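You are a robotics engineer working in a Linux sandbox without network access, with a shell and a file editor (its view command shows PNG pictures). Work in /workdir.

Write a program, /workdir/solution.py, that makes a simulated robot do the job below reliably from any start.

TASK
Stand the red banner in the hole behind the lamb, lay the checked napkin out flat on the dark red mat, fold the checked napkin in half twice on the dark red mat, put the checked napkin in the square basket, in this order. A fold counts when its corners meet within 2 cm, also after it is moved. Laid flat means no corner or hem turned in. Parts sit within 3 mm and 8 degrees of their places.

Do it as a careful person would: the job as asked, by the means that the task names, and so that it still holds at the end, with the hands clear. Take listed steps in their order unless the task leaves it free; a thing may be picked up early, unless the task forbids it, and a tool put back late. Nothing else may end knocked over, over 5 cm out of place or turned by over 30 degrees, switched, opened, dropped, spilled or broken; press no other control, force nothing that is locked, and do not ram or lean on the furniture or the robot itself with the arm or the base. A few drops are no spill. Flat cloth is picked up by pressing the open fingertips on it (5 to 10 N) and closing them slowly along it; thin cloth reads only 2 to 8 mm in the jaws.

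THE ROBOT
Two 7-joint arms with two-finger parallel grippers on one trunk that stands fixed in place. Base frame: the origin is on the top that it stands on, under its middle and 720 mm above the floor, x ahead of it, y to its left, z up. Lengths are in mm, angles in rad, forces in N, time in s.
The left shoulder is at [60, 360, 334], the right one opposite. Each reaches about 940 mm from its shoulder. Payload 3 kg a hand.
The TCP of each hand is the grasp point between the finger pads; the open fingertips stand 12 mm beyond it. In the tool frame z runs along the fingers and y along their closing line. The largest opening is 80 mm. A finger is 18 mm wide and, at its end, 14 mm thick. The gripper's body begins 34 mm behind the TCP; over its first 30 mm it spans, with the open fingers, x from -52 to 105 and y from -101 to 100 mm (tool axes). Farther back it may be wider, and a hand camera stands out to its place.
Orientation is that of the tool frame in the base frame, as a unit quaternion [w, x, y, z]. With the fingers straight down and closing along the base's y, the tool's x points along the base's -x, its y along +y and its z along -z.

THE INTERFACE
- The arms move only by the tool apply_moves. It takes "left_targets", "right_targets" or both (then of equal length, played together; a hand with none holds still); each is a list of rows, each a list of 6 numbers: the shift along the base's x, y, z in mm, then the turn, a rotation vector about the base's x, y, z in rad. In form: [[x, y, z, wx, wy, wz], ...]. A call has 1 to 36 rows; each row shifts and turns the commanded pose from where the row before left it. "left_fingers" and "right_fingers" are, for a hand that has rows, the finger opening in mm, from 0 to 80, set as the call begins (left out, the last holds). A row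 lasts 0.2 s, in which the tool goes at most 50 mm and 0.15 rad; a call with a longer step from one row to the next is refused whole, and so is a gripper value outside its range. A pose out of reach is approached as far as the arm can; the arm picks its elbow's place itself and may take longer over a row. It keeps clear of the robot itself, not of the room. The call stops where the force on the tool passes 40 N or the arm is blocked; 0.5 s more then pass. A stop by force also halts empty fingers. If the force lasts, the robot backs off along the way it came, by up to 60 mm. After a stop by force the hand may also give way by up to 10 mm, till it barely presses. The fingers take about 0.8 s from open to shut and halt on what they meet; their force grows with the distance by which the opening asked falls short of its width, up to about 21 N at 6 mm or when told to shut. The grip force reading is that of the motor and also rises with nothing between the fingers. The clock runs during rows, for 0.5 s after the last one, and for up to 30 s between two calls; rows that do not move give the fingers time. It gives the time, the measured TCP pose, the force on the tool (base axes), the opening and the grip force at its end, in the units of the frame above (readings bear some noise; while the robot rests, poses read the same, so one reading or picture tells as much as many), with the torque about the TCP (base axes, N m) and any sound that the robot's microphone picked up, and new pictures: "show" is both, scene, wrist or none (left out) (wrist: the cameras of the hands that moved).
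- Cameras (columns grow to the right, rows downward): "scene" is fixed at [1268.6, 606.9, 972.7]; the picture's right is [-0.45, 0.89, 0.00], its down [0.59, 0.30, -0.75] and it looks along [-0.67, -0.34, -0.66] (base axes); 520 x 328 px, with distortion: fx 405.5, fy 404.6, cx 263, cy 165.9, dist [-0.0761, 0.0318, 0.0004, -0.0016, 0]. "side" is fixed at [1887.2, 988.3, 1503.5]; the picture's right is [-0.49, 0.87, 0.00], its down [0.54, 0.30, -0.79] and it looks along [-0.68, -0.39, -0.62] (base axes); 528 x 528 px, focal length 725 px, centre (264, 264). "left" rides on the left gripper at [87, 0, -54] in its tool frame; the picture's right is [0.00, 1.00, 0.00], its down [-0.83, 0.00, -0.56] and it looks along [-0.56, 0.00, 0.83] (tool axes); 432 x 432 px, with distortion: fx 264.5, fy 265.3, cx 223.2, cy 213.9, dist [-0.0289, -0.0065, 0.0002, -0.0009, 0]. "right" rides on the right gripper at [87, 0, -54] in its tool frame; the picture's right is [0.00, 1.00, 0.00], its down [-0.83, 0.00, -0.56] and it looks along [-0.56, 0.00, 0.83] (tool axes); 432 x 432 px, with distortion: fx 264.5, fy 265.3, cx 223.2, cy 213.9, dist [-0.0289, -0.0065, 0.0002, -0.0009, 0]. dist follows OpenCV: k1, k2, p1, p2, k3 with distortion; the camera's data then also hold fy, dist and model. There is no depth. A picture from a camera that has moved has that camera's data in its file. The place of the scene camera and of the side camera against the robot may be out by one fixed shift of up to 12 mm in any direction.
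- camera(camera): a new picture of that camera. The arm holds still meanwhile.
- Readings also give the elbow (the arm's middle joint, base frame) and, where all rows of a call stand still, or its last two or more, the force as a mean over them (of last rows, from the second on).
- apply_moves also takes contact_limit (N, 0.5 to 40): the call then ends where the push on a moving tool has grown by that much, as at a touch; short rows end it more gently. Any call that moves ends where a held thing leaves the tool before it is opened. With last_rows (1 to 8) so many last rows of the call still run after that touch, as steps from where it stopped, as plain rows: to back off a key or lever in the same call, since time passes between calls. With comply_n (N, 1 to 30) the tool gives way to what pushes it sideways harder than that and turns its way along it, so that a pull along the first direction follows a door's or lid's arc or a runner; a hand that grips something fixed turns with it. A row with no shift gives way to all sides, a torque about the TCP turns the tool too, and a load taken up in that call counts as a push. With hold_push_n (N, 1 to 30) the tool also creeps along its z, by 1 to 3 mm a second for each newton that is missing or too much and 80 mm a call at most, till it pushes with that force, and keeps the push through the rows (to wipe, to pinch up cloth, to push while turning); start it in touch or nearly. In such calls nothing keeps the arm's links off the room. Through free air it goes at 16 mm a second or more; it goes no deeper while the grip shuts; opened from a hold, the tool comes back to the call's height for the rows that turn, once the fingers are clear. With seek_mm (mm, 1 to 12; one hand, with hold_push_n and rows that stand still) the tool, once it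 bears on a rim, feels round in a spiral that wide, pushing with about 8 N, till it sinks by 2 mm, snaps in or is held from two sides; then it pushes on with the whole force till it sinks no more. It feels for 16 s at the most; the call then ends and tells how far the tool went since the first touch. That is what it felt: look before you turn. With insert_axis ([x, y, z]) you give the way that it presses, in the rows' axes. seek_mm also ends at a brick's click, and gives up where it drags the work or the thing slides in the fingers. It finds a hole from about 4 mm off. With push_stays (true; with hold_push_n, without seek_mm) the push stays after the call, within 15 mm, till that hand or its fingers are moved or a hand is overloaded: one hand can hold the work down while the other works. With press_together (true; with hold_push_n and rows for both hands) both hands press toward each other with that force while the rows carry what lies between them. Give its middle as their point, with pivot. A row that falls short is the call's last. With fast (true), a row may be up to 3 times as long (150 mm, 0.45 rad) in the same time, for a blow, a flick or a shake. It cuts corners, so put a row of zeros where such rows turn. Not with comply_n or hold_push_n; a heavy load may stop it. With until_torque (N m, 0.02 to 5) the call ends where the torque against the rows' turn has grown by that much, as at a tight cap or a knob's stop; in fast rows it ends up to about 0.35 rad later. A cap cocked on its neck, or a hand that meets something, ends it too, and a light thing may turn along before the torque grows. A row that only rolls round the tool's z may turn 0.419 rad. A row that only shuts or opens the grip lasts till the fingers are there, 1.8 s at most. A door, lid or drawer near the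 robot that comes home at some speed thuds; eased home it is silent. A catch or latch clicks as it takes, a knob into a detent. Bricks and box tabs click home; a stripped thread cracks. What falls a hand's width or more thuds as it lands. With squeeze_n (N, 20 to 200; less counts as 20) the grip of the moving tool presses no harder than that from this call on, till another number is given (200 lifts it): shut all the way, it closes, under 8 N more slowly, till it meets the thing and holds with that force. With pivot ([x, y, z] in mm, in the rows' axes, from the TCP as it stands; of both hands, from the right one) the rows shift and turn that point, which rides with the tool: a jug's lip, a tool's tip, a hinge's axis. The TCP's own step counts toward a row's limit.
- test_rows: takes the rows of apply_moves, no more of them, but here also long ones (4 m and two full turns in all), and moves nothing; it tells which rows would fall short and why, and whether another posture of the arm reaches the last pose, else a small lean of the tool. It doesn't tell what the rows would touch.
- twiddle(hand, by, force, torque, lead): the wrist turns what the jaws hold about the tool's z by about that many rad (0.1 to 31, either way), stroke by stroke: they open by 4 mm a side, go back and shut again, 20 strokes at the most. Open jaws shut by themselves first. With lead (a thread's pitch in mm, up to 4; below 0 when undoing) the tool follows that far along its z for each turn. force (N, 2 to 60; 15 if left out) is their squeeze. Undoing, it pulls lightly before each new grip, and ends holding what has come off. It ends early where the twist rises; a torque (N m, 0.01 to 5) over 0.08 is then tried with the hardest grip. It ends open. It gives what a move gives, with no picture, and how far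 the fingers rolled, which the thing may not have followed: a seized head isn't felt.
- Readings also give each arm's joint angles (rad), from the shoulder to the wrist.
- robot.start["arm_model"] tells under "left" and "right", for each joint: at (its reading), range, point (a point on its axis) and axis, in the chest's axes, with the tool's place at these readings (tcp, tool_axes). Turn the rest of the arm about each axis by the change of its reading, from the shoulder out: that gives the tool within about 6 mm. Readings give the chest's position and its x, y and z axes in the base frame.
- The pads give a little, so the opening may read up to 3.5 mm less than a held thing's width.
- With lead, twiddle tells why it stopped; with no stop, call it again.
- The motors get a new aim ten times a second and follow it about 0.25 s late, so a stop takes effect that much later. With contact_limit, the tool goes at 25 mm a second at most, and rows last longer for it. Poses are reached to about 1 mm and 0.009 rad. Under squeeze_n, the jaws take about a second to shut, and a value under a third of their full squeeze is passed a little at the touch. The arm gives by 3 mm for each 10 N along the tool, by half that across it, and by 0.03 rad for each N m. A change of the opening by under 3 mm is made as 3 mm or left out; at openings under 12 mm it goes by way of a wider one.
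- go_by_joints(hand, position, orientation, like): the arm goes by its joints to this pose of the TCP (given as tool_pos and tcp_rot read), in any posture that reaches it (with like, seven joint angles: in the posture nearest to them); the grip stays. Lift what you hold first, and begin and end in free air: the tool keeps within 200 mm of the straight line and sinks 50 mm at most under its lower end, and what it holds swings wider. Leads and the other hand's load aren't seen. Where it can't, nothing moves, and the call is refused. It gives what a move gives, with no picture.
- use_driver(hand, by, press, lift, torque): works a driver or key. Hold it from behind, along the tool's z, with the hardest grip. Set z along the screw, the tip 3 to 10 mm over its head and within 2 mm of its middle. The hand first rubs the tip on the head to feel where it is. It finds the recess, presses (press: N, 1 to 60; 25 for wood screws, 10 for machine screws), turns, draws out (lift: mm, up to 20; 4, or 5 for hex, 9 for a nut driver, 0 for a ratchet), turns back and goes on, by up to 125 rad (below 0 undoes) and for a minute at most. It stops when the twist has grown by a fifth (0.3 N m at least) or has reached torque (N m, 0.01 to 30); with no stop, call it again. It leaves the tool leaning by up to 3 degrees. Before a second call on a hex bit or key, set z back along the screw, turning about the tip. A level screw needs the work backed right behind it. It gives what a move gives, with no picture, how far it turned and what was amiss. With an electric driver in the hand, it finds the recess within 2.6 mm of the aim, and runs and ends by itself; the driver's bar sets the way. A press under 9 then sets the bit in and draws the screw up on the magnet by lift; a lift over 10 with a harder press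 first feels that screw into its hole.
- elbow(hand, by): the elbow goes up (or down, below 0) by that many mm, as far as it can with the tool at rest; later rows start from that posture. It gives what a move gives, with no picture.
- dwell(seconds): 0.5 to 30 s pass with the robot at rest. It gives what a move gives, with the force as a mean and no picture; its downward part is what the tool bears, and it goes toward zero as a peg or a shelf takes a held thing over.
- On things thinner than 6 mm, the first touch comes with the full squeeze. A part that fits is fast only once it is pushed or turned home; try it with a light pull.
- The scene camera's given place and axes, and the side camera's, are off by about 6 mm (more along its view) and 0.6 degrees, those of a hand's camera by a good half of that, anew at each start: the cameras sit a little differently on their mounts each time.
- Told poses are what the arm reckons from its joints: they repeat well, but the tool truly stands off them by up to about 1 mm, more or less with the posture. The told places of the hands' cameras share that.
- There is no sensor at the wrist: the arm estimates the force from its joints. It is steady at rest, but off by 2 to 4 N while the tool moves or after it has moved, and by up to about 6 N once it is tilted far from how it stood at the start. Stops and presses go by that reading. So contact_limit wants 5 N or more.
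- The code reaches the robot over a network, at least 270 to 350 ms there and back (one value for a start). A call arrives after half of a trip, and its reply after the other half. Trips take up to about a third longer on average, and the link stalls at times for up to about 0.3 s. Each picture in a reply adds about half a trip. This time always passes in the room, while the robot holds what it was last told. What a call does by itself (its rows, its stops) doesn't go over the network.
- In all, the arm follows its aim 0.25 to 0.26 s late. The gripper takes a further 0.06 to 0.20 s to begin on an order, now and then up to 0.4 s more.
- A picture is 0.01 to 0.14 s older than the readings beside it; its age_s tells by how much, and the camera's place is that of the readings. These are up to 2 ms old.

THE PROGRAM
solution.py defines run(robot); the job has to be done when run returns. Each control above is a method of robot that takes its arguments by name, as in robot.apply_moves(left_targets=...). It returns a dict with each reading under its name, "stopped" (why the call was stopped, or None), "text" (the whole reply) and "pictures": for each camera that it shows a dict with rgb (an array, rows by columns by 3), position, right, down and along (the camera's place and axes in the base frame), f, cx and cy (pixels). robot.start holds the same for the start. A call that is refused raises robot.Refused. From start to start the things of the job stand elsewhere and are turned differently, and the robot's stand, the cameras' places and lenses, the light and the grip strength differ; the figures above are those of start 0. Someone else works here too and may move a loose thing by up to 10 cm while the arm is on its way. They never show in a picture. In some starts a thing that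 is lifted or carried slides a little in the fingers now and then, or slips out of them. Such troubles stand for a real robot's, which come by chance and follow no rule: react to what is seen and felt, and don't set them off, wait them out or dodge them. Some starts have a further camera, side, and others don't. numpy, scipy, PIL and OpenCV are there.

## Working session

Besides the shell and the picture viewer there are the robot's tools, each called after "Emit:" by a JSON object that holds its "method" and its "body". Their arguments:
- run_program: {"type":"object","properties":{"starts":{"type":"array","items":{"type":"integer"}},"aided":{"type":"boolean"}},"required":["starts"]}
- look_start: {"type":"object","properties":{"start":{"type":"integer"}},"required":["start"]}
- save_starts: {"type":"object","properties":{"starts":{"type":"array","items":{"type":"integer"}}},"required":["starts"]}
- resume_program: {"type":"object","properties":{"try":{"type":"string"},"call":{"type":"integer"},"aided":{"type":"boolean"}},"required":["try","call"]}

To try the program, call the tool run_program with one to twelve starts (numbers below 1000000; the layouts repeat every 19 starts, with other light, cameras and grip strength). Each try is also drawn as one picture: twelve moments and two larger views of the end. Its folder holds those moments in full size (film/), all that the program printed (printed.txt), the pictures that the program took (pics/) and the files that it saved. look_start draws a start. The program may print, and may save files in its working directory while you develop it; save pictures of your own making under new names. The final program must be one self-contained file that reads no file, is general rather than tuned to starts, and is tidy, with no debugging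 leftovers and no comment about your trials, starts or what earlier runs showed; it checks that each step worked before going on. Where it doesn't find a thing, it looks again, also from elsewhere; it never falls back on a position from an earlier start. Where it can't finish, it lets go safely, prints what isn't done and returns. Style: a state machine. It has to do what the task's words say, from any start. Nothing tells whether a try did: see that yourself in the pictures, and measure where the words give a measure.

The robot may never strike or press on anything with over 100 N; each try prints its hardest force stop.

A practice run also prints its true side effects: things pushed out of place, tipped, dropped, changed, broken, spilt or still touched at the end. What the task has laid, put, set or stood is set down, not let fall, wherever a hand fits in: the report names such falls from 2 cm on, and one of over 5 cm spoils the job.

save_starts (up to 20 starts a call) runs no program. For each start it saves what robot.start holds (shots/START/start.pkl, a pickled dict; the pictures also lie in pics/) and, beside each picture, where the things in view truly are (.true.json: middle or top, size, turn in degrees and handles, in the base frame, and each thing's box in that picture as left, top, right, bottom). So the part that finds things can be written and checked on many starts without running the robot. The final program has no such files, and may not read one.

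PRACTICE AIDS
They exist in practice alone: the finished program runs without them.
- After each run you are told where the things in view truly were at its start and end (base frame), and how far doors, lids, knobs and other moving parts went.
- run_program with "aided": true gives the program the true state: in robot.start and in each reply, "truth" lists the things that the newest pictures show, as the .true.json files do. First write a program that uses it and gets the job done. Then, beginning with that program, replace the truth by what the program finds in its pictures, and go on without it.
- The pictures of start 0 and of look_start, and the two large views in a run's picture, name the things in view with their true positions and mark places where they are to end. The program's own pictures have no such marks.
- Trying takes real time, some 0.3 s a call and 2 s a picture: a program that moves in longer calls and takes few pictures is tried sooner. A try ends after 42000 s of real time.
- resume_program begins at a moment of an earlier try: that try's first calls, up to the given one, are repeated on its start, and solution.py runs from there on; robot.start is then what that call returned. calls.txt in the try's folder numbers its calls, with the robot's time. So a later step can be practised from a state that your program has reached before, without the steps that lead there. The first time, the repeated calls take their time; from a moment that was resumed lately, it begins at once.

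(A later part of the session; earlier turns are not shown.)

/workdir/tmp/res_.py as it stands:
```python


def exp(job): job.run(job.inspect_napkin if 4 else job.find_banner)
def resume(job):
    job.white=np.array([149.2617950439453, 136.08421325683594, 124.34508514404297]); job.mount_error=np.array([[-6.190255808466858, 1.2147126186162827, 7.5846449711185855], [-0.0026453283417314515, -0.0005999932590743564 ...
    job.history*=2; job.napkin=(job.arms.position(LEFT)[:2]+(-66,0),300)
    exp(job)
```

```bash
cd /workdir; cat dev/log.py; cat mk.sh; cat dev/res.py; cat dev/x57.py; cat dev/tb.sh; ls runs | tail -12; ls runs/161_start259
```

```text
# ======== development only
import pickle, traceback, time
_F = open('log.txt', 'w')
def LOG(*a): print(*a, file=_F, flush=True)
TR = {}; KEEP = []; STATE = ['']; NCALL = [0]
def _rel(C):
    a = 45 if C[0, 1] < 250 else 90; M = np.array([at(heading(a), 0), at(heading(a + 90), 0), UP])
    return ''.join('(%d,%d,%d)' % tuple(np.round(M @ (C[i] - C[0]))) for i in (3, 2, 1))
def _nap():
    t = TR.get('checked napkin')
    if not t: return ''
    C = np.array(t['own_corners']); d = lambda i, j: norm(C[i] - C[j])
    if max(d(*k) for k in combinations(range(4),2))<90: return 'nap Q%d c1=%s top%d rel3,2,1 %s' % (max(d(*k) for k in combinations(range(4),2)), '%d,%d,%d' % tuple(C[1]), t['top_z'], _rel(C))
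    if max(d(0,3),d(1,2))<90: return 'nap H c0=%s c1=%s top%d 3-0 %s 2-1 %s' % ('%d,%d,%d' % tuple(C[0]), '%d,%d,%d' % tuple(C[1]), t['top_z'], '(%d,%d,%d)' % tuple(C[3]-C[0]), '(%d,%d,%d)' % tuple(C[2]-C[1]))
    return 'nap %s top%d open%.2f d01,23,03,12,02,13=%s' % (' '.join('%d,%d,%d' % tuple(p) for p in C), t['top_z'], t['lies_open'], [round(d(*k)) for k in ((0,1),(2,3),(0,3),(1,2),(0,2),(1,3))])
def _short():
    t = TR.get('checked napkin')
    if not t: return ''
    C = np.array(t['own_corners']); D = sorted(round(norm(C[i] - C[j])) for i, j in combinations(range(4), 2))
    return '%.2f%s' % (t['lies_open'], '/%d' % D[-1] if D[-1] < 80 else '/%d,%d' % (D[0], D[1]) if D[1] < 60 else '')
_send = Arms.send
def send(self, rows, fingers=None, **o):
    if DEV.get('pics') and STATE[0] in DEV['pics']: o['show'] = 'both'
    before = self.reply
    try: _send(self, rows, fingers, **o)
    finally:
        Q = self.reply; NCALL[0] += 1
        LOG('  #%d t%.0f' % (NCALL[0], Q['t']), ' | '.join('%s %s F%s w%.1f j%.1f' % (h[0], Q[h + '_tool_pos'], [round(f) for f in Q[h + '_wrist_force']], Q[h + '_gripper_width'], Q[h + '_joint angles'][2]) for h in rows), Q['stopped'] or '', *[l for l in Q['text'].split('\n') if 'sound' in l or 'short' in l])
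        if Q is not before and Q.get('pictures'):
            for t in Q.get('truth') or []:
                if 'centre' in t and t['name'] in ('checked napkin', 'easter banner', 'plaster lamb', 'square basket', 'banner block', 'dark red mat'):
                    old = TR.get(t['name']); TR[t['name']] = t
                    if t['name'] == 'checked napkin':
                        if not old or old['own_corners'] != t['own_corners']: LOG('     ', _nap())
                    elif not old or norm(np.subtract(old['centre'], t['centre'])) > 1.5: LOG('     ', t['name'], t['centre'], t['yaw'], t['tilt'], t['foot_top_z'])
            q = dict(Q); q['pictures'] = {k: v for k, v in Q['pictures'].items() if k == LEFT}; KEEP.append((NCALL[0], STATE[0], q))
Arms.send = send
_untw = Arms.untwist
def untw(self, h):
    b = self.reply[h + '_joint angles']; _untw(self, h)
    if b is not self.reply[h + '_joint angles']: NCALL[0] += 1; LOG('  #%d untwist' % NCALL[0], h, b, self.reply[h + '_joint angles']); TRACE.append('U' + h[0])
Arms.untwist = untw
class Stop(BaseException): pass
TRACE = []
def _wrap(name):
    f = getattr(Job, name)
    def g(self):
        if name in DEV.get('stop', ()) and self.visits[name] >= DEV['stop'][name]: raise Stop
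        STATE[0] = name; LOG('==', name, 'after call', NCALL[0])
        pickle.dump({k: v for k, v in vars(self).items() if k in ('white', 'mount_error', 'hole', 'ball', 'steps_done')} | {'mat': self.mat and self.mat.corners()}, open('state.pkl', 'wb'))
        try: return f(self)
        finally:
            if name in ('inspect_napkin', 'inspect_basket') and isinstance(self.napkin, Napkin):
                n = self.napkin; LOG('   seen share %.3f' % n.share, 'box', n.box.size.round(), 'sides', [(round(s.length), round(s.bend), round(s.first.angle)) for s in n.sides()], 'corners', [s.first.point.round().tolist() for s in n.sides()])
                TRACE.append('[%s]' % (_short() + (_rel(np.array(TR['checked napkin']['own_corners'])) if TR and self.history[-2:][0] in ('fold_again', 'draw_into_basket', 'return_basket') else '')))
            elif name not in ('survey','take_banner','check_banner'): TRACE.append(name[:4])
    g.__name__ = name; setattr(Job, name, g)
for _n in [n for n in vars(Job) if n.split('_')[0] in ('survey', 'find', 'take', 'plant', 'inspect', 'fetch', 'spread', 'fold', 'tow', 'raise', 'shake', 'open', 'smooth', 'tidy', 'stroke', 'nip', 'bring', 'draw', 'return') or n in ('check_banner', 'check_basket')]: _wrap(_n)
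CYCLE = [0]
def PAR(name, default):
    if '=' in name: LOG('   ', name); TRACE.append(name)
    V = DEV.get('V', [{}]); return V[CYCLE[0] % len(V)].get(name, DEV.get(name, default))
LAY = {0: {'plaster lamb': [226.0, 230.0], 'dark red mat': [447.0, -151.0], 'banner block': [432.0, 241.0]}, 1: {'plaster lamb': [292.0, 217.0], 'dark red mat': [414.0, -150.0], 'banner block': [433.0, 227.0]}, 2: {'plaster lamb': [277.0, 204.0], 'dark red mat': [414.0, -145.0], 'banner block': [406.0, 241.0]}, 3: {'plaster lamb': [225.0, 224.0], 'banner block': [433.0, 244.0], 'dark red mat': [419.0, -157.0]}, 4: {'plaster lamb': [275.0, 246.0], 'dark red mat': [438.0, -153.0], 'banner block': [438.0, 236.0]}, 5: {'plaster lamb': [269.0, 225.0], 'banner block': [438.0, 254.0], 'dark red mat': [398.0, -149.0]}, 6: {'plaster lamb': [268.0, 437.0], 'dark red mat': [394.0, 46.0]}, 7: {'plaster lamb': [273.0, 198.0], 'dark red mat': [402.0, -154.0], 'banner block': [405.0, 243.0]}, 8: {'plaster lamb': [288.0, 199.0], 'dark red mat': [413.0, -155.0], 'banner block': [449.0, 230.0]}, 9: {'plaster lamb': [278.0, 445.0], 'dark red mat': [394.0, 48.0]}, 10: {'plaster lamb': [241.0, 214.0], 'banner block': [451.0, 239.0], 'dark red mat': [405.0, -152.0]}, 11: {'plaster lamb': [214.0, 226.0], 'dark red mat': [414.0, -150.0], 'banner block': [357.0, 249.0]}, 12: {'plaster lamb': [257.0, 237.0], 'banner block': [457.0, 228.0], 'dark red mat': [417.0, -155.0]}, 13: {'plaster lamb': [285.0, 226.0], 'banner block': [435.0, 232.0], 'dark red mat': [447.0, -157.0]}, 14: {'plaster lamb': [251.0, 217.0], 'banner block': [411.0, 229.0], 'dark red mat': [420.0, -154.0]}, 15: {'plaster lamb': [286.0, 211.0], 'banner block': [467.0, 235.0], 'dark red mat': [432.0, -155.0]}, 16: {'plaster lamb': [229.0, 228.0], 'banner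 block': [343.0, 251.0], 'dark red mat': [404.0, -149.0]}, 17: {'plaster lamb': [267.0, 217.0], 'dark red mat': [424.0, -152.0], 'banner block': [383.0, 232.0]}, 18: {'plaster lamb': [271.0, 226.0], 'dark red mat': [406.0, -148.0], 'banner block': [404.0, 245.0]}}
def run(robot):
    if 'R' in DEV:
        T = {t['name']: t['centre'][:2] for t in robot.start['truth'] if 'centre' in t}
        lay = min(LAY, key=lambda s: np.mean([norm(np.subtract(T[n], p)) for n, p in LAY[s].items() if n in T]))
        DEV.update(DEV['R'][(lay - DEV['first']) % 19 % len(DEV['R'])]); TRACE.append(str(DEV['R'][(lay - DEV['first']) % 19 % len(DEV['R'])]).replace("'", '').replace(' ', ''))
        LOG('PARS', TRACE[-1])
    job = Job(robot); t0 = time.time()
    try:
        if 'resume' in DEV: DEV['resume'](job)
        else: job.run()
    except Stop: pass
    except Exception: print(traceback.format_exc()[-900:])
    print(*TRACE, 't=%.0f' % job.arms.reply['t'], 'real %.0f' % (time.time() - t0))
    pickle.dump((job.white, job.mount_error, job.mat and job.mat.corners(), KEEP), open('keep.pkl', 'wb'))
#!/bin/sh
# mk.sh 'DEV dict' [extra files]
cd /workdir; D="$1"; shift; { cat src/[a-z]_*.py; for f in "$@"; do cat $f; done; echo; echo "DEV = $D"; cat dev/log.py; } > solution.py; python3 -m py_compile solution.py
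# res.py RUN START steps_done 'DEV extras' [files]: builds a solution that resumes with exp(job) (default: run from inspect_napkin)
import sys,pickle,subprocess,numpy as np
run,start,done=map(int,sys.argv[1:4]); w,e,mat,_=pickle.load(open('/workdir/runs/%03d_start%d/keep.pkl'%(run,start),'rb'))
e=e if e.ndim>1 else np.array([e,np.zeros(3)])
open('/workdir/tmp/res_.py','w').write(f'''

def exp(job): job.run(job.inspect_napkin if {done} else job.find_banner)
def resume(job):
    job.white=np.array({w.tolist()}); job.mount_error=np.array({e.tolist()}); job.mat=Box(np.array({mat.tolist()})); job.steps_done={done}; job.hole=np.array({pickle.load(open('/workdir/runs/%03d_start%d/state.pkl'%(run,start),'rb'))['hole'].tolist()})
    job.history*=2; job.napkin=(job.arms.position(LEFT)[:2]+(-66,0),300)
    exp(job)
''')
subprocess.run(['/workdir/mk.sh',"{'resume':resume,%s}"%sys.argv[4],'tmp/res_.py']+sys.argv[5:])

def exp(self):
    self.block = np.array([357., 249]); self.basket = Box(np.array([610, 30.]) + 110 * np.array([[1, 1], [-1, 1], [-1, -1], [1, -1.]]))
    def say(tag):
        STATE[0]='inspect_napkin'; self.rest_right_arm(); self.napkin=self.locate_napkin(); C = np.array(TR['checked napkin']['own_corners']); f = self.napkin.side(225).facing - 180
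        M = np.array([heading(f), heading(f + 90)]); D = (C[[3, 2, 1], :2] - C[0, :2]) @ M.T
        print(tag, *TRACE, 'Q%d' % width(C), *['(%d,%d)' % tuple(d) for d in D.round()], 'u-v %d' % (D[1:] @ (1, -1)).mean(), 'turn %d' % nearest_turn(f - self.basket.facing(45), 0), 'top%d' % TR['checked napkin']['top_z']); TRACE.clear()
    self.locate_basket(); say('start')
    self.draw_into_basket(); say('')
    for k in range(DEV.get('n', 1)): self.nip_corners(); say('')
#!/bin/bash
# tb.sh RUN: flat corner heights, fold-1 jaws/offsets, fold-2 jaws/offsets
cd /workdir
for d in runs/$(printf %03d $1)_start*; do f=$d/log.txt; echo -n "${d##*start}: "; grep -E "^ +nap [0-9]" $f | tail -1 | awk '{split($2,a,",");split($3,b,",");split($4,c,",");split($5,d,","); printf "z[%s %s %s %s] ", a[3],b[3],c[3],d[3]}'
sed -n '/== fold_once/,/== inspect/p' $f | grep -E " 1(69|70|71)\.[0-9]\]" | tail -1 | grep -oE "w[0-9.]+" | tr '\n' ' '
grep -E "^ +nap H" $f | head -1 | awk '{printf "%s %s  ", $7,$9}'
sed -n '/== fold_again/,/== inspect/p' $f | grep -E " 1(69|70|71)\.[0-9]\]" | head -1 | grep -oE "w[0-9.]+" | tr '\n' ' '
grep -E "^ +nap Q" $f | head -1 | awk '{printf "%s %s %s", $2,$4,$6}';  echo; done
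159_start254
160_start254
161_start259
161_start260
161_start261
161_start262
161_start263
161_start264
161_start265
161_start266
161_start267
161_start268
calls.txt
film
film.png
keep.pkl
log.txt
pics
printed.txt
solution.py
state.pkl
```

```bash
cd /workdir; cat dev/qg.py; cat dev/gv.py; cat dev/iv.py; cat dev/wv.py; for s in 259 260 266 268; do echo "--- $s"; grep -n "== " runs/161_start$s/log.txt | sed -n '12,40p' | tr '\n' ';'; echo; done
```

```text
# qg.py STATE size RUN:starts ... : the packet as first seen after a state, runway upward
from k import *
import re
ims=[]; S=int(sys.argv[2])
for a in sys.argv[3:]:
  a=a.split(':'); run=int(a[0])
  for s in (map(int,a[1].split(',')) if len(a)>1 else starts(run)):
    k=K(run,s); L=open('/workdir/runs/%03d_start%d/log.txt'%(run,s)).read()
    m=re.search(r'== %s\w* after call (\d+)'%sys.argv[1],L)
    if not m: continue
    c=int(m[1])
    for n,st,q in k.keep:
        if n<=c or 'left' not in q['pictures'] or not st.startswith('inspect'): continue
        v=View(q,k.white,k.err)
        if v.origin[2]<400: break
    t=thing(q,'checked napkin'); C=np.array(t['own_corners']); 
    P=Plan(v,at(t['centre'],8),140,0.5); im=u8(P.rgb*0.9)
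    for p,col in zip(C,((0,255,0),(0,0,255),(0,255,255),(255,255,0))): cv2.circle(im,tuple(((p[:2]-P.low)*2).astype(int).tolist()),3,col,-1)
    im=cv2.warpAffine(im[::-1].copy(),cv2.getRotationMatrix2D((280,280),45,1),(560,560))[70:490,70:490]
    im=cv2.resize(im,(S,S),interpolation=cv2.INTER_AREA)
    cv2.putText(im,'%d:%d Q%d'%(run,s,max(norm(p-r) for p in C for r in C)),(3,14),0,0.5,(0,255,255),1); ims.append(im)
sheet(ims,1400//(S+4))
# gv.py RUN.. : right-hand grip pictures and the packet after the draw
from k import *
ims=[]
for r in sys.argv[1:]:
    d=glob.glob('/workdir/runs/%03d_start*'%int(r))[0]; fs=sorted(glob.glob(d+'/pics/*_right.png'))
    ims+=[cv2.resize(cv2.imread(f)[::-1,::-1][50:220,90:300],(222,180),interpolation=cv2.INTER_CUBIC) for f in fs[2:7]]
    k=K(int(r),int(d.split('start')[1])); c=[n for n,st,q in k.keep if st=='draw_into_basket'][-1]; q=([q for n,st,q in k.keep if n>c]+[q for n,st,q in k.keep if st=="inspect_napkin"])[0]
    v=View(q,k.white,k.err); t=thing(q,'checked napkin'); P=Plan(v,at(t['centre'],8),140,1); im=u8(P.rgb*0.9)
    ims.append(cv2.resize(cv2.warpAffine(im[::-1].copy(),cv2.getRotationMatrix2D((140,140),45,1),(280,280))[30:250,30:250],(180,180)))
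sheet(ims,6)
# iv.py RUN[:starts] [scale]: plan views of every inspection that differs from the one before
from k import *
a=sys.argv[1].split(':'); run=int(a[0]); rows=[]; S=int((sys.argv+[0,0])[2] or 170)
for s in (map(int,a[1].split(',')) if len(a)>1 else starts(run)):
    k=K(run,s); ims=[]; L=open('/workdir/runs/%03d_start%d/log.txt'%(run,s)).read().split('\n')
    acts=[(int(l.split()[-1]),l.split()[1]) for l in L if l.startswith('==') and 'inspect' not in l and 'check_b' not in l]; shots={}
    for n,st,q in k.keep:
        if st in ('inspect_napkin','check_basket'): shots[([(0,'')]+[x for x in acts if x[0]<n])[-1]]=(n,q)
    for (c,name),(n,q) in shots.items():
        v=View(q,k.white,k.err); t=thing(q,'checked napkin'); N=find_napkin(v,[k.mat],5.3); c=N.box.centre if N else v.origin
        half=230 if N is None or N.box.size.max()>220 else 130
        P=Plan(v,at(c,5),half,1); im=u8(P.rgb)
        im=cv2.resize(np.ascontiguousarray(im.transpose(1,0,2)),(S,S),interpolation=cv2.INTER_AREA)
        if t:
            for i,p in enumerate(t['own_corners']): cv2.circle(im,tuple(((np.array(p[:2])-P.low)*S/2/half)[::-1].astype(int).tolist()),2,(0,255,0),-1)
        cv2.putText(im,'%d %s %d'%(s,name[:6],n),(3,12),0,0.4,(0,255,255),1); ims.append(im)
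    ims=eval('ims[%s]'%(sys.argv+[':']*3)[3]) if len(sys.argv)>3 else ims
    for i in range(0,len(ims),10): rows.append(hcat(ims[i:i+10]))
PER=int(sys.argv[4]) if len(sys.argv)>4 else 1
cv2.imwrite('/workdir/tmp/m.png',vcat([hcat(rows[i:i+PER]) for i in range(0,len(rows),PER)]))
# wv.py RUN cam slice size [per row]: whole pictures of one camera, upright
from k import *
S=int(sys.argv[4]); ims=[]
for a in sys.argv[1].split(','):
  a=a.split(':')
  for d in sorted(glob.glob('/workdir/runs/%03d_start%s'%(int(a[0]),a[1] if len(a)>1 else '*'))):
    fs=[f for f in sorted(glob.glob(d+'/pics/*_%s.png'%sys.argv[2])) if '/000_' not in f]; fs=eval('np.array(fs)[%s]'%sys.argv[3])
    for f in fs:
        im=cv2.imread(f); im=im[90:290,120:360] if sys.argv[2]=='scene' else im[::-1,::-1]
        im=cv2.resize(im,(S,S*im.shape[0]//im.shape[1]),interpolation=cv2.INTER_AREA); cv2.putText(im,a[0]+' '+d[-3:]+' '+f.split('/')[-1][:3],(3,12),0,0.4,(0,255,255),1); ims.append(im)
sheet(ims,1400//(S+4))
--- 259
81:== inspect_napkin after call 55;86:== fold_once after call 57;100:== inspect_napkin after call 69;106:== fold_again after call 72;119:== inspect_napkin after call 84;124:== nip_corners after call 86;132:== inspect_basket after call 92;137:== bring_basket after call 94;145:== inspect_basket after call 101;150:== draw_into_basket after call 103;182:== inspect_basket after call 130;191:== nip_corners after call 136;199:== inspect_basket after call 142;204:== return_basket after call 144;212:== inspect_basket after call 151;
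--- 260
80:== inspect_napkin after call 55;85:== fold_once after call 57;99:== inspect_napkin after call 69;105:== fold_again after call 72;118:== inspect_napkin after call 84;124:== nip_corners after call 87;132:== inspect_basket after call 93;137:== bring_basket after call 95;145:== inspect_basket after call 102;150:== draw_into_basket after call 104;191:== inspect_basket after call 139;197:== bring_basket after call 142;204:== inspect_basket after call 148;209:== draw_into_basket after call 150;230:== inspect_basket after call 168;
--- 266
80:== inspect_napkin after call 55;85:== fold_once after call 57;99:== inspect_napkin after call 69;104:== fold_again after call 71;117:== inspect_napkin after call 83;122:== nip_corners after call 85;130:== inspect_basket after call 91;135:== bring_basket after call 93;143:== inspect_basket after call 100;148:== draw_into_basket after call 102;180:== inspect_basket after call 129;189:== nip_corners after call 135;197:== inspect_basket after call 141;202:== return_basket after call 143;210:== inspect_basket after call 150;
--- 268
80:== inspect_napkin after call 55;85:== fold_once after call 57;99:== inspect_napkin after call 69;105:== fold_again after call 72;118:== inspect_napkin after call 84;124:== nip_corners after call 87;132:== inspect_basket after call 93;137:== bring_basket after call 95;145:== inspect_basket after call 102;150:== draw_into_basket after call 104;175:== inspect_basket after call 125;183:== nip_corners after call 130;191:== inspect_basket after call 136;196:== return_basket after call 138;204:== inspect_basket after call 145;
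```

```bash
cd /workdir; sed -n '/== fold_again/,$p' runs/161_start259/log.txt | cut -c1-220 | head -120
```

```text
== fold_again after call 72
  #73 t245 l [472.0, 3.8, 199.7] F[-1, -2, -1] w45.6 j0.8 
  #74 t249 r [467.6, -119.7, 198.3] F[1, 0, 0] w46.0 j-0.3 
  #75 t251 l [471.2, 3.8, 49.5] F[-2, -3, 0] w45.6 j0.6 | r [467.5, -120.3, 48.8] F[1, -1, 2] w46.0 j-0.2 
  #76 t254 l [470.8, 3.9, 19.2] F[-1, -3, 1] w45.6 j0.6 | r [468.9, -119.5, 20.6] F[0, 0, 9] w46.0 j-0.1 
  #77 t261 l [470.8, 4.0, 19.1] F[-1, -2, 2] w3.0 j0.6 | r [469.3, -119.5, 20.6] F[2, 1, 8] w1.9 j-0.1 
  #78 t263 l [470.7, 4.2, 34.1] F[-2, -3, -2] w3.0 j0.6 | r [468.4, -119.8, 34.5] F[1, 0, 1] w1.9 j-0.1 
  #79 t265 l [471.2, 3.7, 171.0] F[-4, -2, -3] w3.0 j0.8 | r [468.2, -119.5, 170.9] F[2, 1, 0] w1.9 j-0.3 
  #80 t270 l [286.0, -196.0, 170.4] F[1, -2, -2] w3.0 j-0.2 | r [374.3, -284.2, 171.1] F[1, -1, 0] w1.9 j-0.5 
  #81 t276 l [445.7, -37.4, 25.4] F[-2, -4, 4] w3.0 j-0.2 | r [534.2, -125.2, 22.8] F[0, -1, 1] w1.9 j-0.3 
  #82 t278 l [448.7, -33.0, 22.2] F[0, -2, -2] w15.2 j-0.2 | r [537.7, -121.1, 22.7] F[0, 0, 1] w16.0 j-0.3 
  #83 t279 l [452.1, -29.3, 22.5] F[-2, -2, -3] w28.1 j-0.2 | r [541.3, -118.2, 22.6] F[1, 2, 2] w27.7 j-0.3 
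  #84 t282 l [452.1, -28.6, 199.9] F[-2, -2, -4] w28.1 j0.5 | r [541.1, -118.2, 200.6] F[0, 0, 0] w27.7 j-0.4 
== inspect_napkin after call 84
  #85 t287 r [519.9, -478.9, 301.4] F[0, 2, -1] w27.7 j-0.6 
  #86 t291 l [509.6, -126.4, 211.7] F[-3, 0, -3] w79.8 j0.4 
      nap Q24 c1=359,-132,17 top32 rel3,2,1 (-3,-13,1)(-11,-22,3)(-1,-21,12)
   seen share 0.261 box [158. 167.] sides [(152, 12, 114), (137, 8, 91), (167, 16, 114), (133, 3, 92)] corners [[550.0, -138.0], [453.0, -21.0], [351.0, -111.0], [462.0, -236.0]]
== nip_corners after call 86
  #87 t294 l [414.1, -111.5, 70.0] F[-2, 0, -2] w79.8 j0.4 
    e24/24=0.28/25
  #88 t296 l [364.6, -122.5, 49.6] F[-2, -2, -3] w63.8 j0.3 
  #89 t298 l [363.8, -123.2, 16.6] F[-2, -1, 0] w63.8 j0.3 
  #90 t302 l [364.0, -122.9, 16.6] F[0, -1, -1] w2.3 j0.3 
  #91 t303 l [364.0, -122.9, 16.5] F[-1, -1, -1] w30.4 j0.3 
  #92 t305 l [363.6, -122.6, 52.0] F[-1, -1, -3] w30.4 j0.3 
== inspect_basket after call 92
  #93 t309 l [481.1, 322.4, 426.4] F[-2, -3, -2] w79.8 j-0.0 
      nap Q13 c1=355,-130,20 top33 rel3,2,1 (-4,-6,-5)(-6,-11,0)(-5,-11,6)
  #94 t313 l [518.4, -128.1, 211.6] F[-2, -2, -2] w79.8 j0.3 
   seen share 0.246 box [155. 157.] sides [(139, 5, 90), (152, 10, 105), (146, 6, 91), (148, 6, 67)] corners [[456.0, -235.0], [551.0, -134.0], [449.0, -20.0], [352.0, -129.0]]
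== bring_basket after call 94
  #95 t319 l [468.9, 409.6, 66.0] F[-2, -1, -2] w23.9 j-0.1 
  #96 t321 l [469.4, 409.3, 20.9] F[-2, -2, -1] w23.9 j-0.0 
  #97 t323 l [469.4, 409.3, 21.0] F[-2, -2, -1] w4.9 j-0.0 
  #98 t331 l [734.8, 176.7, 56.7] F[-2, -1, -4] w4.9 j-0.0 
  #99 t337 l [683.2, -32.0, 25.5] F[0, -1, -4] w4.9 j0.1 
  #100 t338 l [683.2, -32.1, 25.0] F[0, -1, -2] w20.1 j0.1 
  #101 t340 l [683.0, -31.4, 80.1] F[0, -1, -3] w20.1 j0.1 
== inspect_basket after call 101
  #102 t346 l [542.9, 83.7, 426.1] F[-3, -3, -1] w79.8 j-0.2 
      square basket [609.0, 45.0, 19.0] -134.0 0 [4.0, 34.0]
  #103 t349 l [517.3, -128.8, 210.8] F[-4, -2, -1] w79.8 j-0.1 
   seen share 0.247 box [155. 158.] sides [(139, 5, 91), (152, 10, 105), (146, 6, 91), (148, 7, 61)] corners [[455.0, -235.0], [551.0, -134.0], [449.0, -20.0], [352.0, -129.0]]
== draw_into_basket after call 103
  #104 t353 l [446.2, -28.1, 199.3] F[-2, -2, -1] w41.8 j-0.1 
  #105 t358 r [543.1, -108.0, 199.9] F[0, 1, 1] w41.8 j-0.4 
  #106 t360 l [446.3, -28.2, 58.4] F[0, -1, -1] w41.8 j0.0 | r [543.2, -108.4, 59.0] F[1, 1, 1] w41.8 j-0.3 
  #107 t363 l [446.8, -28.7, 21.3] F[-1, -2, 0] w41.8 j0.0 
  #108 t365 l [444.6, -30.3, 21.4] F[0, -2, -2] w27.7 j0.0 
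  #109 t366 l [442.8, -32.1, 21.5] F[-1, -1, -1] w12.2 j0.0 
  #110 t368 l [440.9, -33.9, 21.1] F[-1, -2, -2] w0.0 j0.0 
    g0.0=
  #111 t369 l [440.7, -34.2, 49.8] F[-1, 0, -1] w0.0 j0.0 
  #112 t371 l [439.9, -35.6, 50.5] F[-2, 0, -1] w42.2 j0.1 
  #113 t374 l [439.6, -33.8, 19.3] F[0, -2, 0] w42.2 j0.1 
  #114 t375 l [436.9, -35.9, 19.5] F[0, -2, -2] w28.1 j0.1 
  #115 t377 l [435.6, -37.8, 19.4] F[0, -2, -1] w11.8 j0.1 
  #116 t378 l [433.8, -41.1, 22.5] F[-1, -2, 7] w3.0 j0.1 
    p3.0=
  #117 t381 r [543.0, -108.5, 22.4] F[1, 2, 1] w41.8 j-0.3 
  #118 t382 r [538.8, -112.9, 22.8] F[2, 1, 2] w27.7 j-0.3 
  #119 t384 r [534.5, -117.2, 22.9] F[1, 0, 2] w13.7 j-0.3 
  #120 t385 r [530.4, -121.3, 22.8] F[0, -1, 1] w0.0 j-0.3 
    g0.0=
  #121 t388 l [433.4, -39.5, 85.7] F[1, 0, -3] w1.9 j0.1 
  #122 t390 r [531.0, -120.7, 50.2] F[0, 0, -1] w0.0 j-0.3 
  #123 t393 r [543.2, -107.8, 21.8] F[1, 1, 2] w42.6 j-0.3 
  #124 t394 r [539.1, -112.0, 22.1] F[0, 2, 1] w28.5 j-0.3 
  #125 t395 r [534.7, -116.3, 22.0] F[0, 1, -2] w14.4 j-0.3 
  #126 t397 r [531.1, -120.7, 22.0] F[1, 0, 0] w2.7 j-0.3 
    g2.7=
  #127 t400 r [531.0, -120.5, 86.5] F[0, 1, 0] w1.9 j-0.4 
  #128 t407 l [610.8, 133.0, 29.7] F[0, -2, 4] w1.9 j0.3 | r [700.4, 44.9, 28.7] F[0, 2, 1] w2.3 j-0.2 
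  #129 t408 l [609.8, 133.0, 31.8] F[1, 0, -3] w23.9 j0.3 | r [700.4, 44.6, 32.2] F[0, 1, 1] w24.3 j-0.2 
  #130 t411 l [609.9, 133.5, 200.3] F[-1, -1, -3] w23.9 j0.7 | r [700.3, 44.6, 200.6] F[2, 1, -1] w24.3 j-0.3 
== inspect_basket after call 130
  #131 t416 r [520.3, -479.6, 301.5] F[0, 1, -1] w24.3 j-0.8 
  #132 t418 l [610.1, 133.0, 300.8] F[0, 0, -2] w23.9 j0.8 
  #133 untwist left [-0.293, 0.272, 0.667, 2.304, 0.031, 0.26, -0.49] [-0.058, -0.241, 0.178, 2.363, 0.054, 1.012, 0.089]
  #134 untwist right [0.593, -0.265, -0.817, 2.353, -0.23, 0.984, -0.079] [-0.243, -0.178, -0.01, 2.36, 0.0, 0.958, -0.257]
  #135 t426 l [542.4, 85.8, 426.1] F[-2, -2, -2] w80.2 j0.4 
      nap Q29 c1=524,65,18 top45 rel3,2,1 (-5,-18,-2)(-10,-27,2)(18,-23,6)
  #136 t429 l [675.3, 42.5, 211.4] F[-2, -2, -2] w80.2 j0.3 
   seen share 0.257 box [158. 173.] sides [(128, 6, 92), (147, 9, 98), (172, 10, 93), (156, 9, 98)] corners [[703.0, 49.0], [622.0, 148.0], [497.0, 70.0], [600.0, -68.0]]
== nip_corners after call 136
  #137 t432 l [559.8, 62.9, 69.0] F[-1, -2, -4] w80.2 j0.3 
    e28/28=0.27/30
  #138 t434 l [517.7, 57.2, 53.7] F[-1, -2, -2] w52.8 j0.3 
  #139 t436 l [518.1, 56.1, 22.6] F[-1, 0, 0] w52.8 j0.2 
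  #140 t443 l [518.2, 56.3, 22.5] F[-1, -3, 2] w3.0 j0.2 
  #141 t445 l [518.2, 56.3, 22.6] F[-1, -2, 0] w30.0 j0.2 
  #142 t446 l [518.0, 56.9, 51.5] F[-2, 0, -3] w30.0 j0.3 
== inspect_basket after call 142
  #143 t449 l [543.2, 85.3, 426.9] F[-2, -4, -3] w80.2 j0.3 
      nap Q31 c1=515,60,29 top40 rel3,2,1 (4,-12,1)(7,-24,15)(21,-14,19)
  #144 t452 l [669.5, 43.8, 211.3] F[-2, -1, -2] w80.2 j0.3 
   seen share 0.249 box [157. 158.] sides [(147, 3, 94), (149, 15, 100), (154, 5, 63), (157, 8, 92)] corners [[704.0, 48.0], [599.0, 152.0], [485.0, 56.0], [588.0, -59.0]]
== return_basket after call 144
  #145 t459 l [684.7, -30.1, 70.5] F[-1, -2, -1] w24.3 j0.5 
  #146 t462 l [685.0, -30.4, 25.5] F[0, 0, -2] w24.3 j0.5 
  #147 t463 l [685.2, -30.0, 25.6] F[0, 0, -2] w4.9 j0.5 
  #148 t471 l [665.0, 390.8, 57.7] F[-1, -2, -5] w4.9 j0.4 
  #149 t477 l [469.3, 409.5, 22.3] F[-3, -2, -2] w4.9 j0.2 
  #150 t478 l [469.4, 409.4, 22.3] F[-2, -2, -2] w20.1 j0.2 
  #151 t480 l [468.8, 409.3, 80.2] F[-2, -1, -3] w20.1 j0.5 
== inspect_basket after call 151
  #152 t485 l [361.6, 408.6, 426.9] F[-2, -3, -3] w80.2 j0.8 
      nap Q31 c1=284,354,24 top35 rel3,2,1 (4,-13,1)(6,-25,15)(21,-15,18)
      square basket [362.0, 409.0, 15.0] -90.0 0 [0.0, 30.0]
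  #153 t488 l [425.1, 408.8, 212.2] F[-2, -2, -2] w80.2 j1.1 
   seen share 0.245 box [156. 156.] sides [(156, 8, 91), (147, 3, 92), (148, 14, 99), (154, 5, 64)] corners [[421.0, 321.0], [429.0, 477.0], [282.0, 477.0], [268.0, 330.0]]
```

```bash
cd /workdir/dev; python3 qg.py bring_basket 276 161; cat k.py
```

```text
import pickle,glob,sys
import os
if os.path.exists("/workdir/tmp/m.png") and "keep" not in os.environ: os.remove("/workdir/tmp/m.png")
for f in sorted(glob.glob('/workdir/src/[a-z]_*.py')): exec(open(f).read())
np.set_printoptions(precision=1,suppress=True,linewidth=200)
class K:
    def __init__(s,run,start):
        s.white,s.err,mat,s.keep=pickle.load(open('/workdir/runs/%03d_start%d/keep.pkl'%(run,start),'rb')); s.err=s.err if s.err.ndim>1 else np.array([s.err,np.zeros(3)]); s.mat=None if mat is None else Box(mat)
    def reps(s,state): return [q for n,st,q in s.keep if st==state and 'left' in q['pictures']]
    def views(s,state): return [View(q,s.white,s.err) for q in s.reps(state)]
    def call(s,c): return [View(q,s.white,s.err) for n,st,q in s.keep if n==c][0]
def starts(run): return sorted(int(f.split('start')[1].split('/')[0]) for f in glob.glob('/workdir/runs/%03d_*/keep.pkl'%run))
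def thing(q,name):
    for t in q.get('truth',[]):
        if t['name']==name and 'centre' in t: return t
def hcat(ims):
    H=max(i.shape[0] for i in ims); return np.hstack([cv2.copyMakeBorder(i,0,H-i.shape[0],0,4,0) for i in ims])
def vcat(ims):
    W=max(i.shape[1] for i in ims); return np.vstack([cv2.copyMakeBorder(i,0,4,0,W-i.shape[1],0) for i in ims])
def u8(rgb,t=None):
    im=np.ascontiguousarray(np.clip(rgb*160,0,255).astype(np.uint8)[...,::-1])
    if t is not None: cv2.putText(im,str(t),(3,14),0,0.5,(0,255,255),1)
    return im
def sheet(ims,cols,k=1,out='/workdir/tmp/m.png'):
    im=vcat([hcat(ims[i:i+cols]) for i in range(0,len(ims),cols)]); cv2.imwrite(out,cv2.resize(im,None,fx=k,fy=k,interpolation=cv2.INTER_AREA if k<1 else cv2.INTER_CUBIC))
```

View /workdir/tmp/m.png

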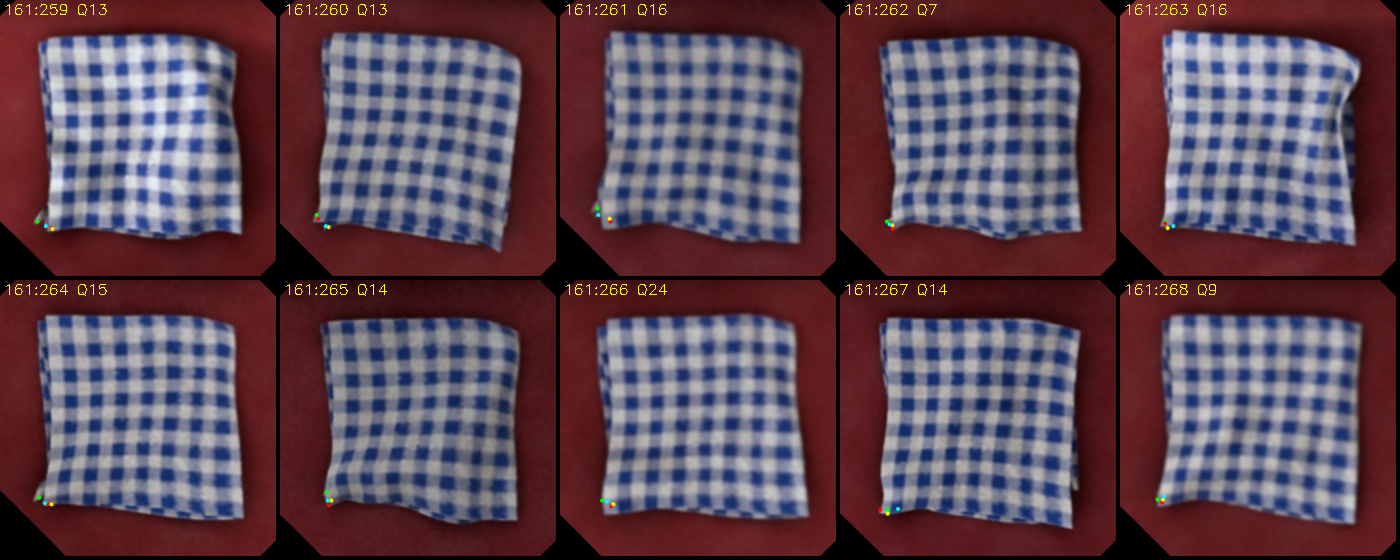

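```bash
cd /workdir/dev; ls x*.py | sort -V | tr '\n' ' '; echo; for f in $(ls x*.py | sort -V); do echo "$f: $(grep -oE 'def [a-z_0-9]+|gather|Ridge|tow[a-z_]*|nip[a-z_]*' $f | sort -u | tr '\n' ' ' | cut -c1-110)"; done; grep -h "    def " ../tmp/src_*/d_job.py ../runs/0[3-9]0_*/solution.py | sort | uniq -c | sort -k3 | awk '{print $3}' | cut -d'(' -f1 | sort -u | tr '\n' ' '
```

```text
x.py x1.py x2.py x3.py x4.py x5.py x6.py x7.py x8.py x9.py x10.py x11.py x12.py x13.py x14.py x15.py x16.py x17.py x18.py x19.py x20.py x21.py x22.py x23.py x24.py x25.py x26.py x27.py x28.py x29.py x30.py x31.py x32.py x33.py x34.py x35.py x36.py x37.py x38.py x39.py x40.py x41.py x42.py x43.py x44.py x45.py x46.py x47.py x48.py x49.py x50.py x51.py x52.py x53.py x54.py x55.py x56.py x57.py 
x.py: def inset def nap def pinch def unit def unpinch def v3 def yaw_for 
x1.py: def exp def tow tow 
x2.py: def exp 
x3.py: def exp def lead def ogrip def spread 
x4.py: def exp 
x5.py: def beside def exp towing 
x6.py: def exp 
x7.py: def exp 
x8.py: def beside def exp toward towing 
x9.py: def exp def trial 
x10.py: def exp def trial 
x11.py: def exp def trial 
x12.py: def exp 
x13.py: def exp 
x14.py: def exp 
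x15.py: def exp 
x16.py: def beside def exp def rel def say towing 
x17.py: def exp 
x18.py: def beside def exp def rel def say toward towing 
x19.py: Ridge def exp def say 
x20.py: Ridge def exp 
x21.py: def exp def say 
x22.py: def exp def lead def say gather 
x23.py: def exp def say 
x24.py: def exp def say toward 
x25.py: def before def say def tow_to_basket gather tow_to_basket toward towing 
x26.py: def before def say def tow_to_basket tow_to_basket toward towing 
x27.py: def before def jaws def say def tow_to_basket tow_to_basket toward towing 
x28.py: def exp def say 
x29.py: def exp 
x30.py: def inspect_napkin 
x31.py: def exp 
x32.py: def exp def z1 
x33.py: def pat 
x34.py: def exp def say 
x35.py: Ridge def bk def exp def say 
x36.py: def exp def say 
x37.py: def exp def say 
x38.py: def exp def peek 
x39.py: Ridge def exp def say 
x40.py: def exp 
x41.py: def exp def peek2 
x42.py: Ridge def exp def say 
x43.py: def exp def lay def peek 
x44.py: def lay 
x45.py: def exp def lay def peek1 
x46.py: def exp def lay def lead def peek 
x47.py: def exp def lay def lead def peek 
x48.py: def exp def see toward 
x49.py: def fetch_napkin toward 
x50.py: def exp 
x51.py: def pinch 
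x52.py: def fetch_napkin gather toward 
x53.py: def exp 
x54.py: def exp nip_corners 
x55.py: def exp def peek def slide nip_corners 
x56.py: Ridge def exp def say 
x57.py: def exp def say nip_corners 
__init__ _past_fingers basket_is_away before berth beside best_hem bring_basket carry_basket carry_to_basket check_banner check_basket check_holding closed corner_grips corner_toward corners crease_root diagonal disc draw_into_basket fetch_napkin find_banner fingers_fit flaw fold_again fold_once follow force forget_aims from_afar g gather get go grip grip_crease ground holds inspect_basket inspect_napkin is_flat is_folded lay_doubled lead let_go level_camera locate_basket locate_hole locate_napkin locate_upright_banner look_aslant look_at_corner look_at_tips look_down look_from look_near lower_until_touch middle_grip move_jaws nip_corners on_level open_napkin opened opening outlines outward pat pat_corners pinch pinch_ridge pixel plant_banner point pose position press raise_elbow ray rest_right_arm return_basket rise rotation run sample say scale search send set_fingers shake_out_napkin shift side sides smooth_napkin spread_napkin square_up stretch stroke_corner survey take_banner tidy_corners tow_to_basket travel trial untwist view within work_place 
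```

```bash
cd /workdir/dev; cat x22.py x19.py; cat nips.py | head -30; grep -l "def lead" ../runs/*/solution.py | head -0; for r in $(grep -l "$(sed -n 4p x22.py | cut -c5-50 | sed 's/[][]/./g')" ../runs/0*/solution.py); do echo $r; cut -c1-300 $(dirname $r)/printed.txt | head -8; done | head -60
```

```text
def exp(job):
    arms=job.arms; G=DEV.get
    nap=job.locate_napkin(); STATE[0]='x'; DEV['pics']=['x']
    def say(t): print(t,_nap()[4:].split(' open')[0],'w%.1f %.1f'%(arms.opening(LEFT),arms.opening(RIGHT)))
    end=nap.side(0); corner=end.second; lean=G('lean',-22)
    DEV['pics']=[]
    job.gather(corner,G('bite',30),tool(bearing(corner.inward)))
    arms.rise([LEFT],28,step=4)
    turn=bearing(-end.along)
    arms.go(LEFT,None,tool(turn,lean))
    place,closing=end.corner_grips(G('depth',33),G('inset',8))[0]
    job.pinch({RIGHT:(place,tool(turn+180,lean))},46)
    DEV['pics']=['x']
    arms.rise(BOTH,34,step=8); say('pinched')
    L,R=arms.aim[LEFT][0],arms.aim[RIGHT][0]; width=(R-L)[:2]@heading(turn); lag=(L-R)[:2]@heading(turn+90); print(width,lag)
    y=-30
    def lead(pts,**o):
        arms.follow({LEFT:[((x,y+width/2,z),tool(-90,lean)) for x,z,a in pts],
                     RIGHT:[((x-lag*np.cos(np.radians(a)),y-width/2,z-lag*np.sin(np.radians(a))),tool(90,lean)) for x,z,a in pts]},**o)
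    X=G('X',610)
    lead([(X-40,150,60),(X,315,90),(X,315,90),(X,315,90)],step=20); say('hang')
    lead([(X-20,300,100),(X-100,270,110),(X-170,220,115),(X-260,150,115)],step=14); say('drag')
    lead([(X-190,150,90),(X-140,130,70)],step=10); say('back')
    C=np.array(TR['checked napkin']['own_corners']); T=(C[1]+C[2])/2
    y=T[1]-G('dy',20)-width/2; x=T[0]-G('dx',20)
    lead([(x-45,95,40),(x-12,55,20),(x,28,0),(x,24,0)],step=[10,10,8,3]); say('down')
    arms.move_jaws({RIGHT:at((6,0),0)},30); arms.rise([RIGHT],60,step=10); arms.go(RIGHT,arms.aim[RIGHT][0]+(0,-150,140)); say('right off')
    arms.go(LEFT,None,tool(-135,0))
    arms.set_fingers([LEFT],50); arms.rise([LEFT],70,step=10); say('left off')
    job.napkin=(np.array([x-55,y]),220); STATE[0]='inspect_napkin'; job.rest_right_arm(); job.locate_napkin()

def CC(): return np.array(TR['checked napkin']['own_corners'])
def exp(job):
    self=job; arms=job.arms; job.inspect_napkin(); STATE[0]='x'; G=DEV.get; C0=CC()
    def say(tag):
        d=CC()-C0; Q=arms.reply
        print(tag,'in 1,2|3,0: %d,%d|%d,%d'%(d[1,0],d[2,0],-d[3,0],-d[0,0]),*['w%.1f F%d,%d T%.2f'%(arms.opening(h),arms.force(h)[0],arms.force(h)[2],Q[h+'_wrist_torque'][1]) for h in BOTH])
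    grips=deal([self.napkin.side(90).middle_grip(G('il',9)), self.napkin.side(270).middle_grip(G('ir',14), G('on',4))])
    across = grips[RIGHT][0] - grips[LEFT][0]; pitch=dict(zip(BOTH,G('pitch',(-16,-16))))
    print('mid top %.0f bottom %.0f'%((C0[0,0]+C0[1,0])/2,(C0[2,0]+C0[3,0])/2),'grips',*[g[0].round() for g in grips.values()])
    poses={hand: (place, tool(nearest_turn(bearing(closing) + 90, bearing(across) + turn, 180), pitch[hand])) for turn, (hand, (place, closing)) in zip((0, 180), grips.items())}
    for hand, (place, rotation) in poses.items(): arms.travel(hand, at(place, TRAVEL_Z), rotation, fingers=G('w',46))
    arms.follow({h: [(at(place, 55), None)] for h, (place, _) in poses.items()})
    self.press(poses, MAT_TOP+CLOTH, G('depth',2.0)); DEV['pics']=['x']
    tremor = [[0.02 * (-1) ** i, 0, 0, 0, 0, 0] for i in range(2)]
    arms.send({h: tremor for h in poses}); say('press')
    for w in G('ws',(30,15,0)):
        with suppress(Slipped): arms.send({h: tremor*2 for h in poses}, w)
        say(w)
    for z in (34,70): arms.rise(BOTH,z,step=8); say('z%d'%z)
    DEV['pics']=[]
    self.lay_doubled(Ridge(arms,norm(across),bearing(across),-16),self.work_place()-(100,0),0)
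    self.napkin=(self.work_place()+(35,0),220); job.inspect_napkin(); print(_nap())
# nt.py FIRST: nips: corners (ahead, aside) relative to the pads' middle before -> (ahead, aside, z) after
from k import *
import re
for d in sorted(glob.glob('/workdir/runs/*_start*')):
    run=int(d.split('/')[-1][:3]); s=int(d.split('start')[1])
    if run<int(sys.argv[1]) or not os.path.exists(d+'/keep.pkl'): continue
    k=K(run,s); L=open(d+'/log.txt').read()
    calls={int(m[1]):(np.array(eval(m[2])),float(m[3])) for m in re.finditer(r'#(\d+) t\d+ l (\[.*?\]) F\[.*?\] w([\d.]+)',L)}
    for m in re.finditer(r'== nip_corners after call (\d+)',L):
        c=int(m[1]); n,q=[(n,q) for n,st,q in k.keep if n>c][0]
        low=[j for j in range(n+1,n+6) if j in calls and calls[j][0][2]<30 and calls[j][1]<12]
        aft=[q2 for n2,st,q2 in k.keep if low and n2>low[0]+1]
        if not low or not aft: continue
        p,w=calls[low[0]]; v=View(q,k.white,k.err); y=-unit(v.tool_rotation[:2,1]); M=np.array([-left_of(y),y])
        A,B=(np.array(thing(x,'checked napkin')['own_corners'])[[0,3,2,1]] for x in (q,aft[0]))
        print('%d:%d %s Q%d>%d w%.1f'%(run,s,'b' if p[0]>450 else 'm',width(A),width(B),w),' '.join('%d,%d'%tuple(x) for x in ((A-p)[:,:2]@M.T).round()),'=>',' '.join('%d,%d,%d'%(*x,z-B[:,2].min()) for x,z in zip(((B-p)[:,:2]@M.T).round(),B[:,2])))
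../runs/084_start136/solution.py
pinched H c0=615,9,27 c1=368,5,5 top56 3-0 (-10,-23,-9) 2-1 (-18,-11,0) w3.2 0.0
123.19482578111686 12.867890569947843
hang H c0=619,58,308 c1=529,66,105 top335 3-0 (-10,-23,-9) 2-1 (40,1,-41) w3.2 0.0
drag H c0=359,58,143 c1=397,51,5 top170 3-0 (-10,-23,-10) 2-1 (87,4,0) w3.2 0.0
back H c0=479,58,123 c1=397,51,5 top151 3-0 (-9,-23,-9) 2-1 (86,4,0) w3.2 0.0
down Q89 c1=396,50,5 top54 rel2,3,0 (89,3,0) (24,-13,2) (33,10,12) w3.1 0.0
right off Q89 c1=396,50,5 top54 rel2,3,0 (89,3,0) (24,-14,2) (33,10,12) w3.2 30.0
left off Q89 c1=396,49,5 top51 rel2,3,0 (89,4,0) (26,-11,2) (59,-3,9) w50.1 30.0
../runs/086_start150/solution.py
start [339.0, 87.0, 25.0] F-2 stroked [329.0, 98.0, 6.0] F-1 up [333.0, 94.0, 19.0] F-2            ~~~~~~~~~~~~~^^^^^
  File "solution.py", line 1192, in resume
    exp(job)
    ~~~^^^^^
  File "solution.py", line 1205, in exp
    job.press({LEFT:(p+5*inw,R)},5.3,2); arms.follow({LEFT:[(None,None)]*10}); say('pressed')
                                         ~~~~~~~~~~~^^^^^^^^^^^^^^^^^^^^^^^^^
  File "solution.py", line 181, in follow
```

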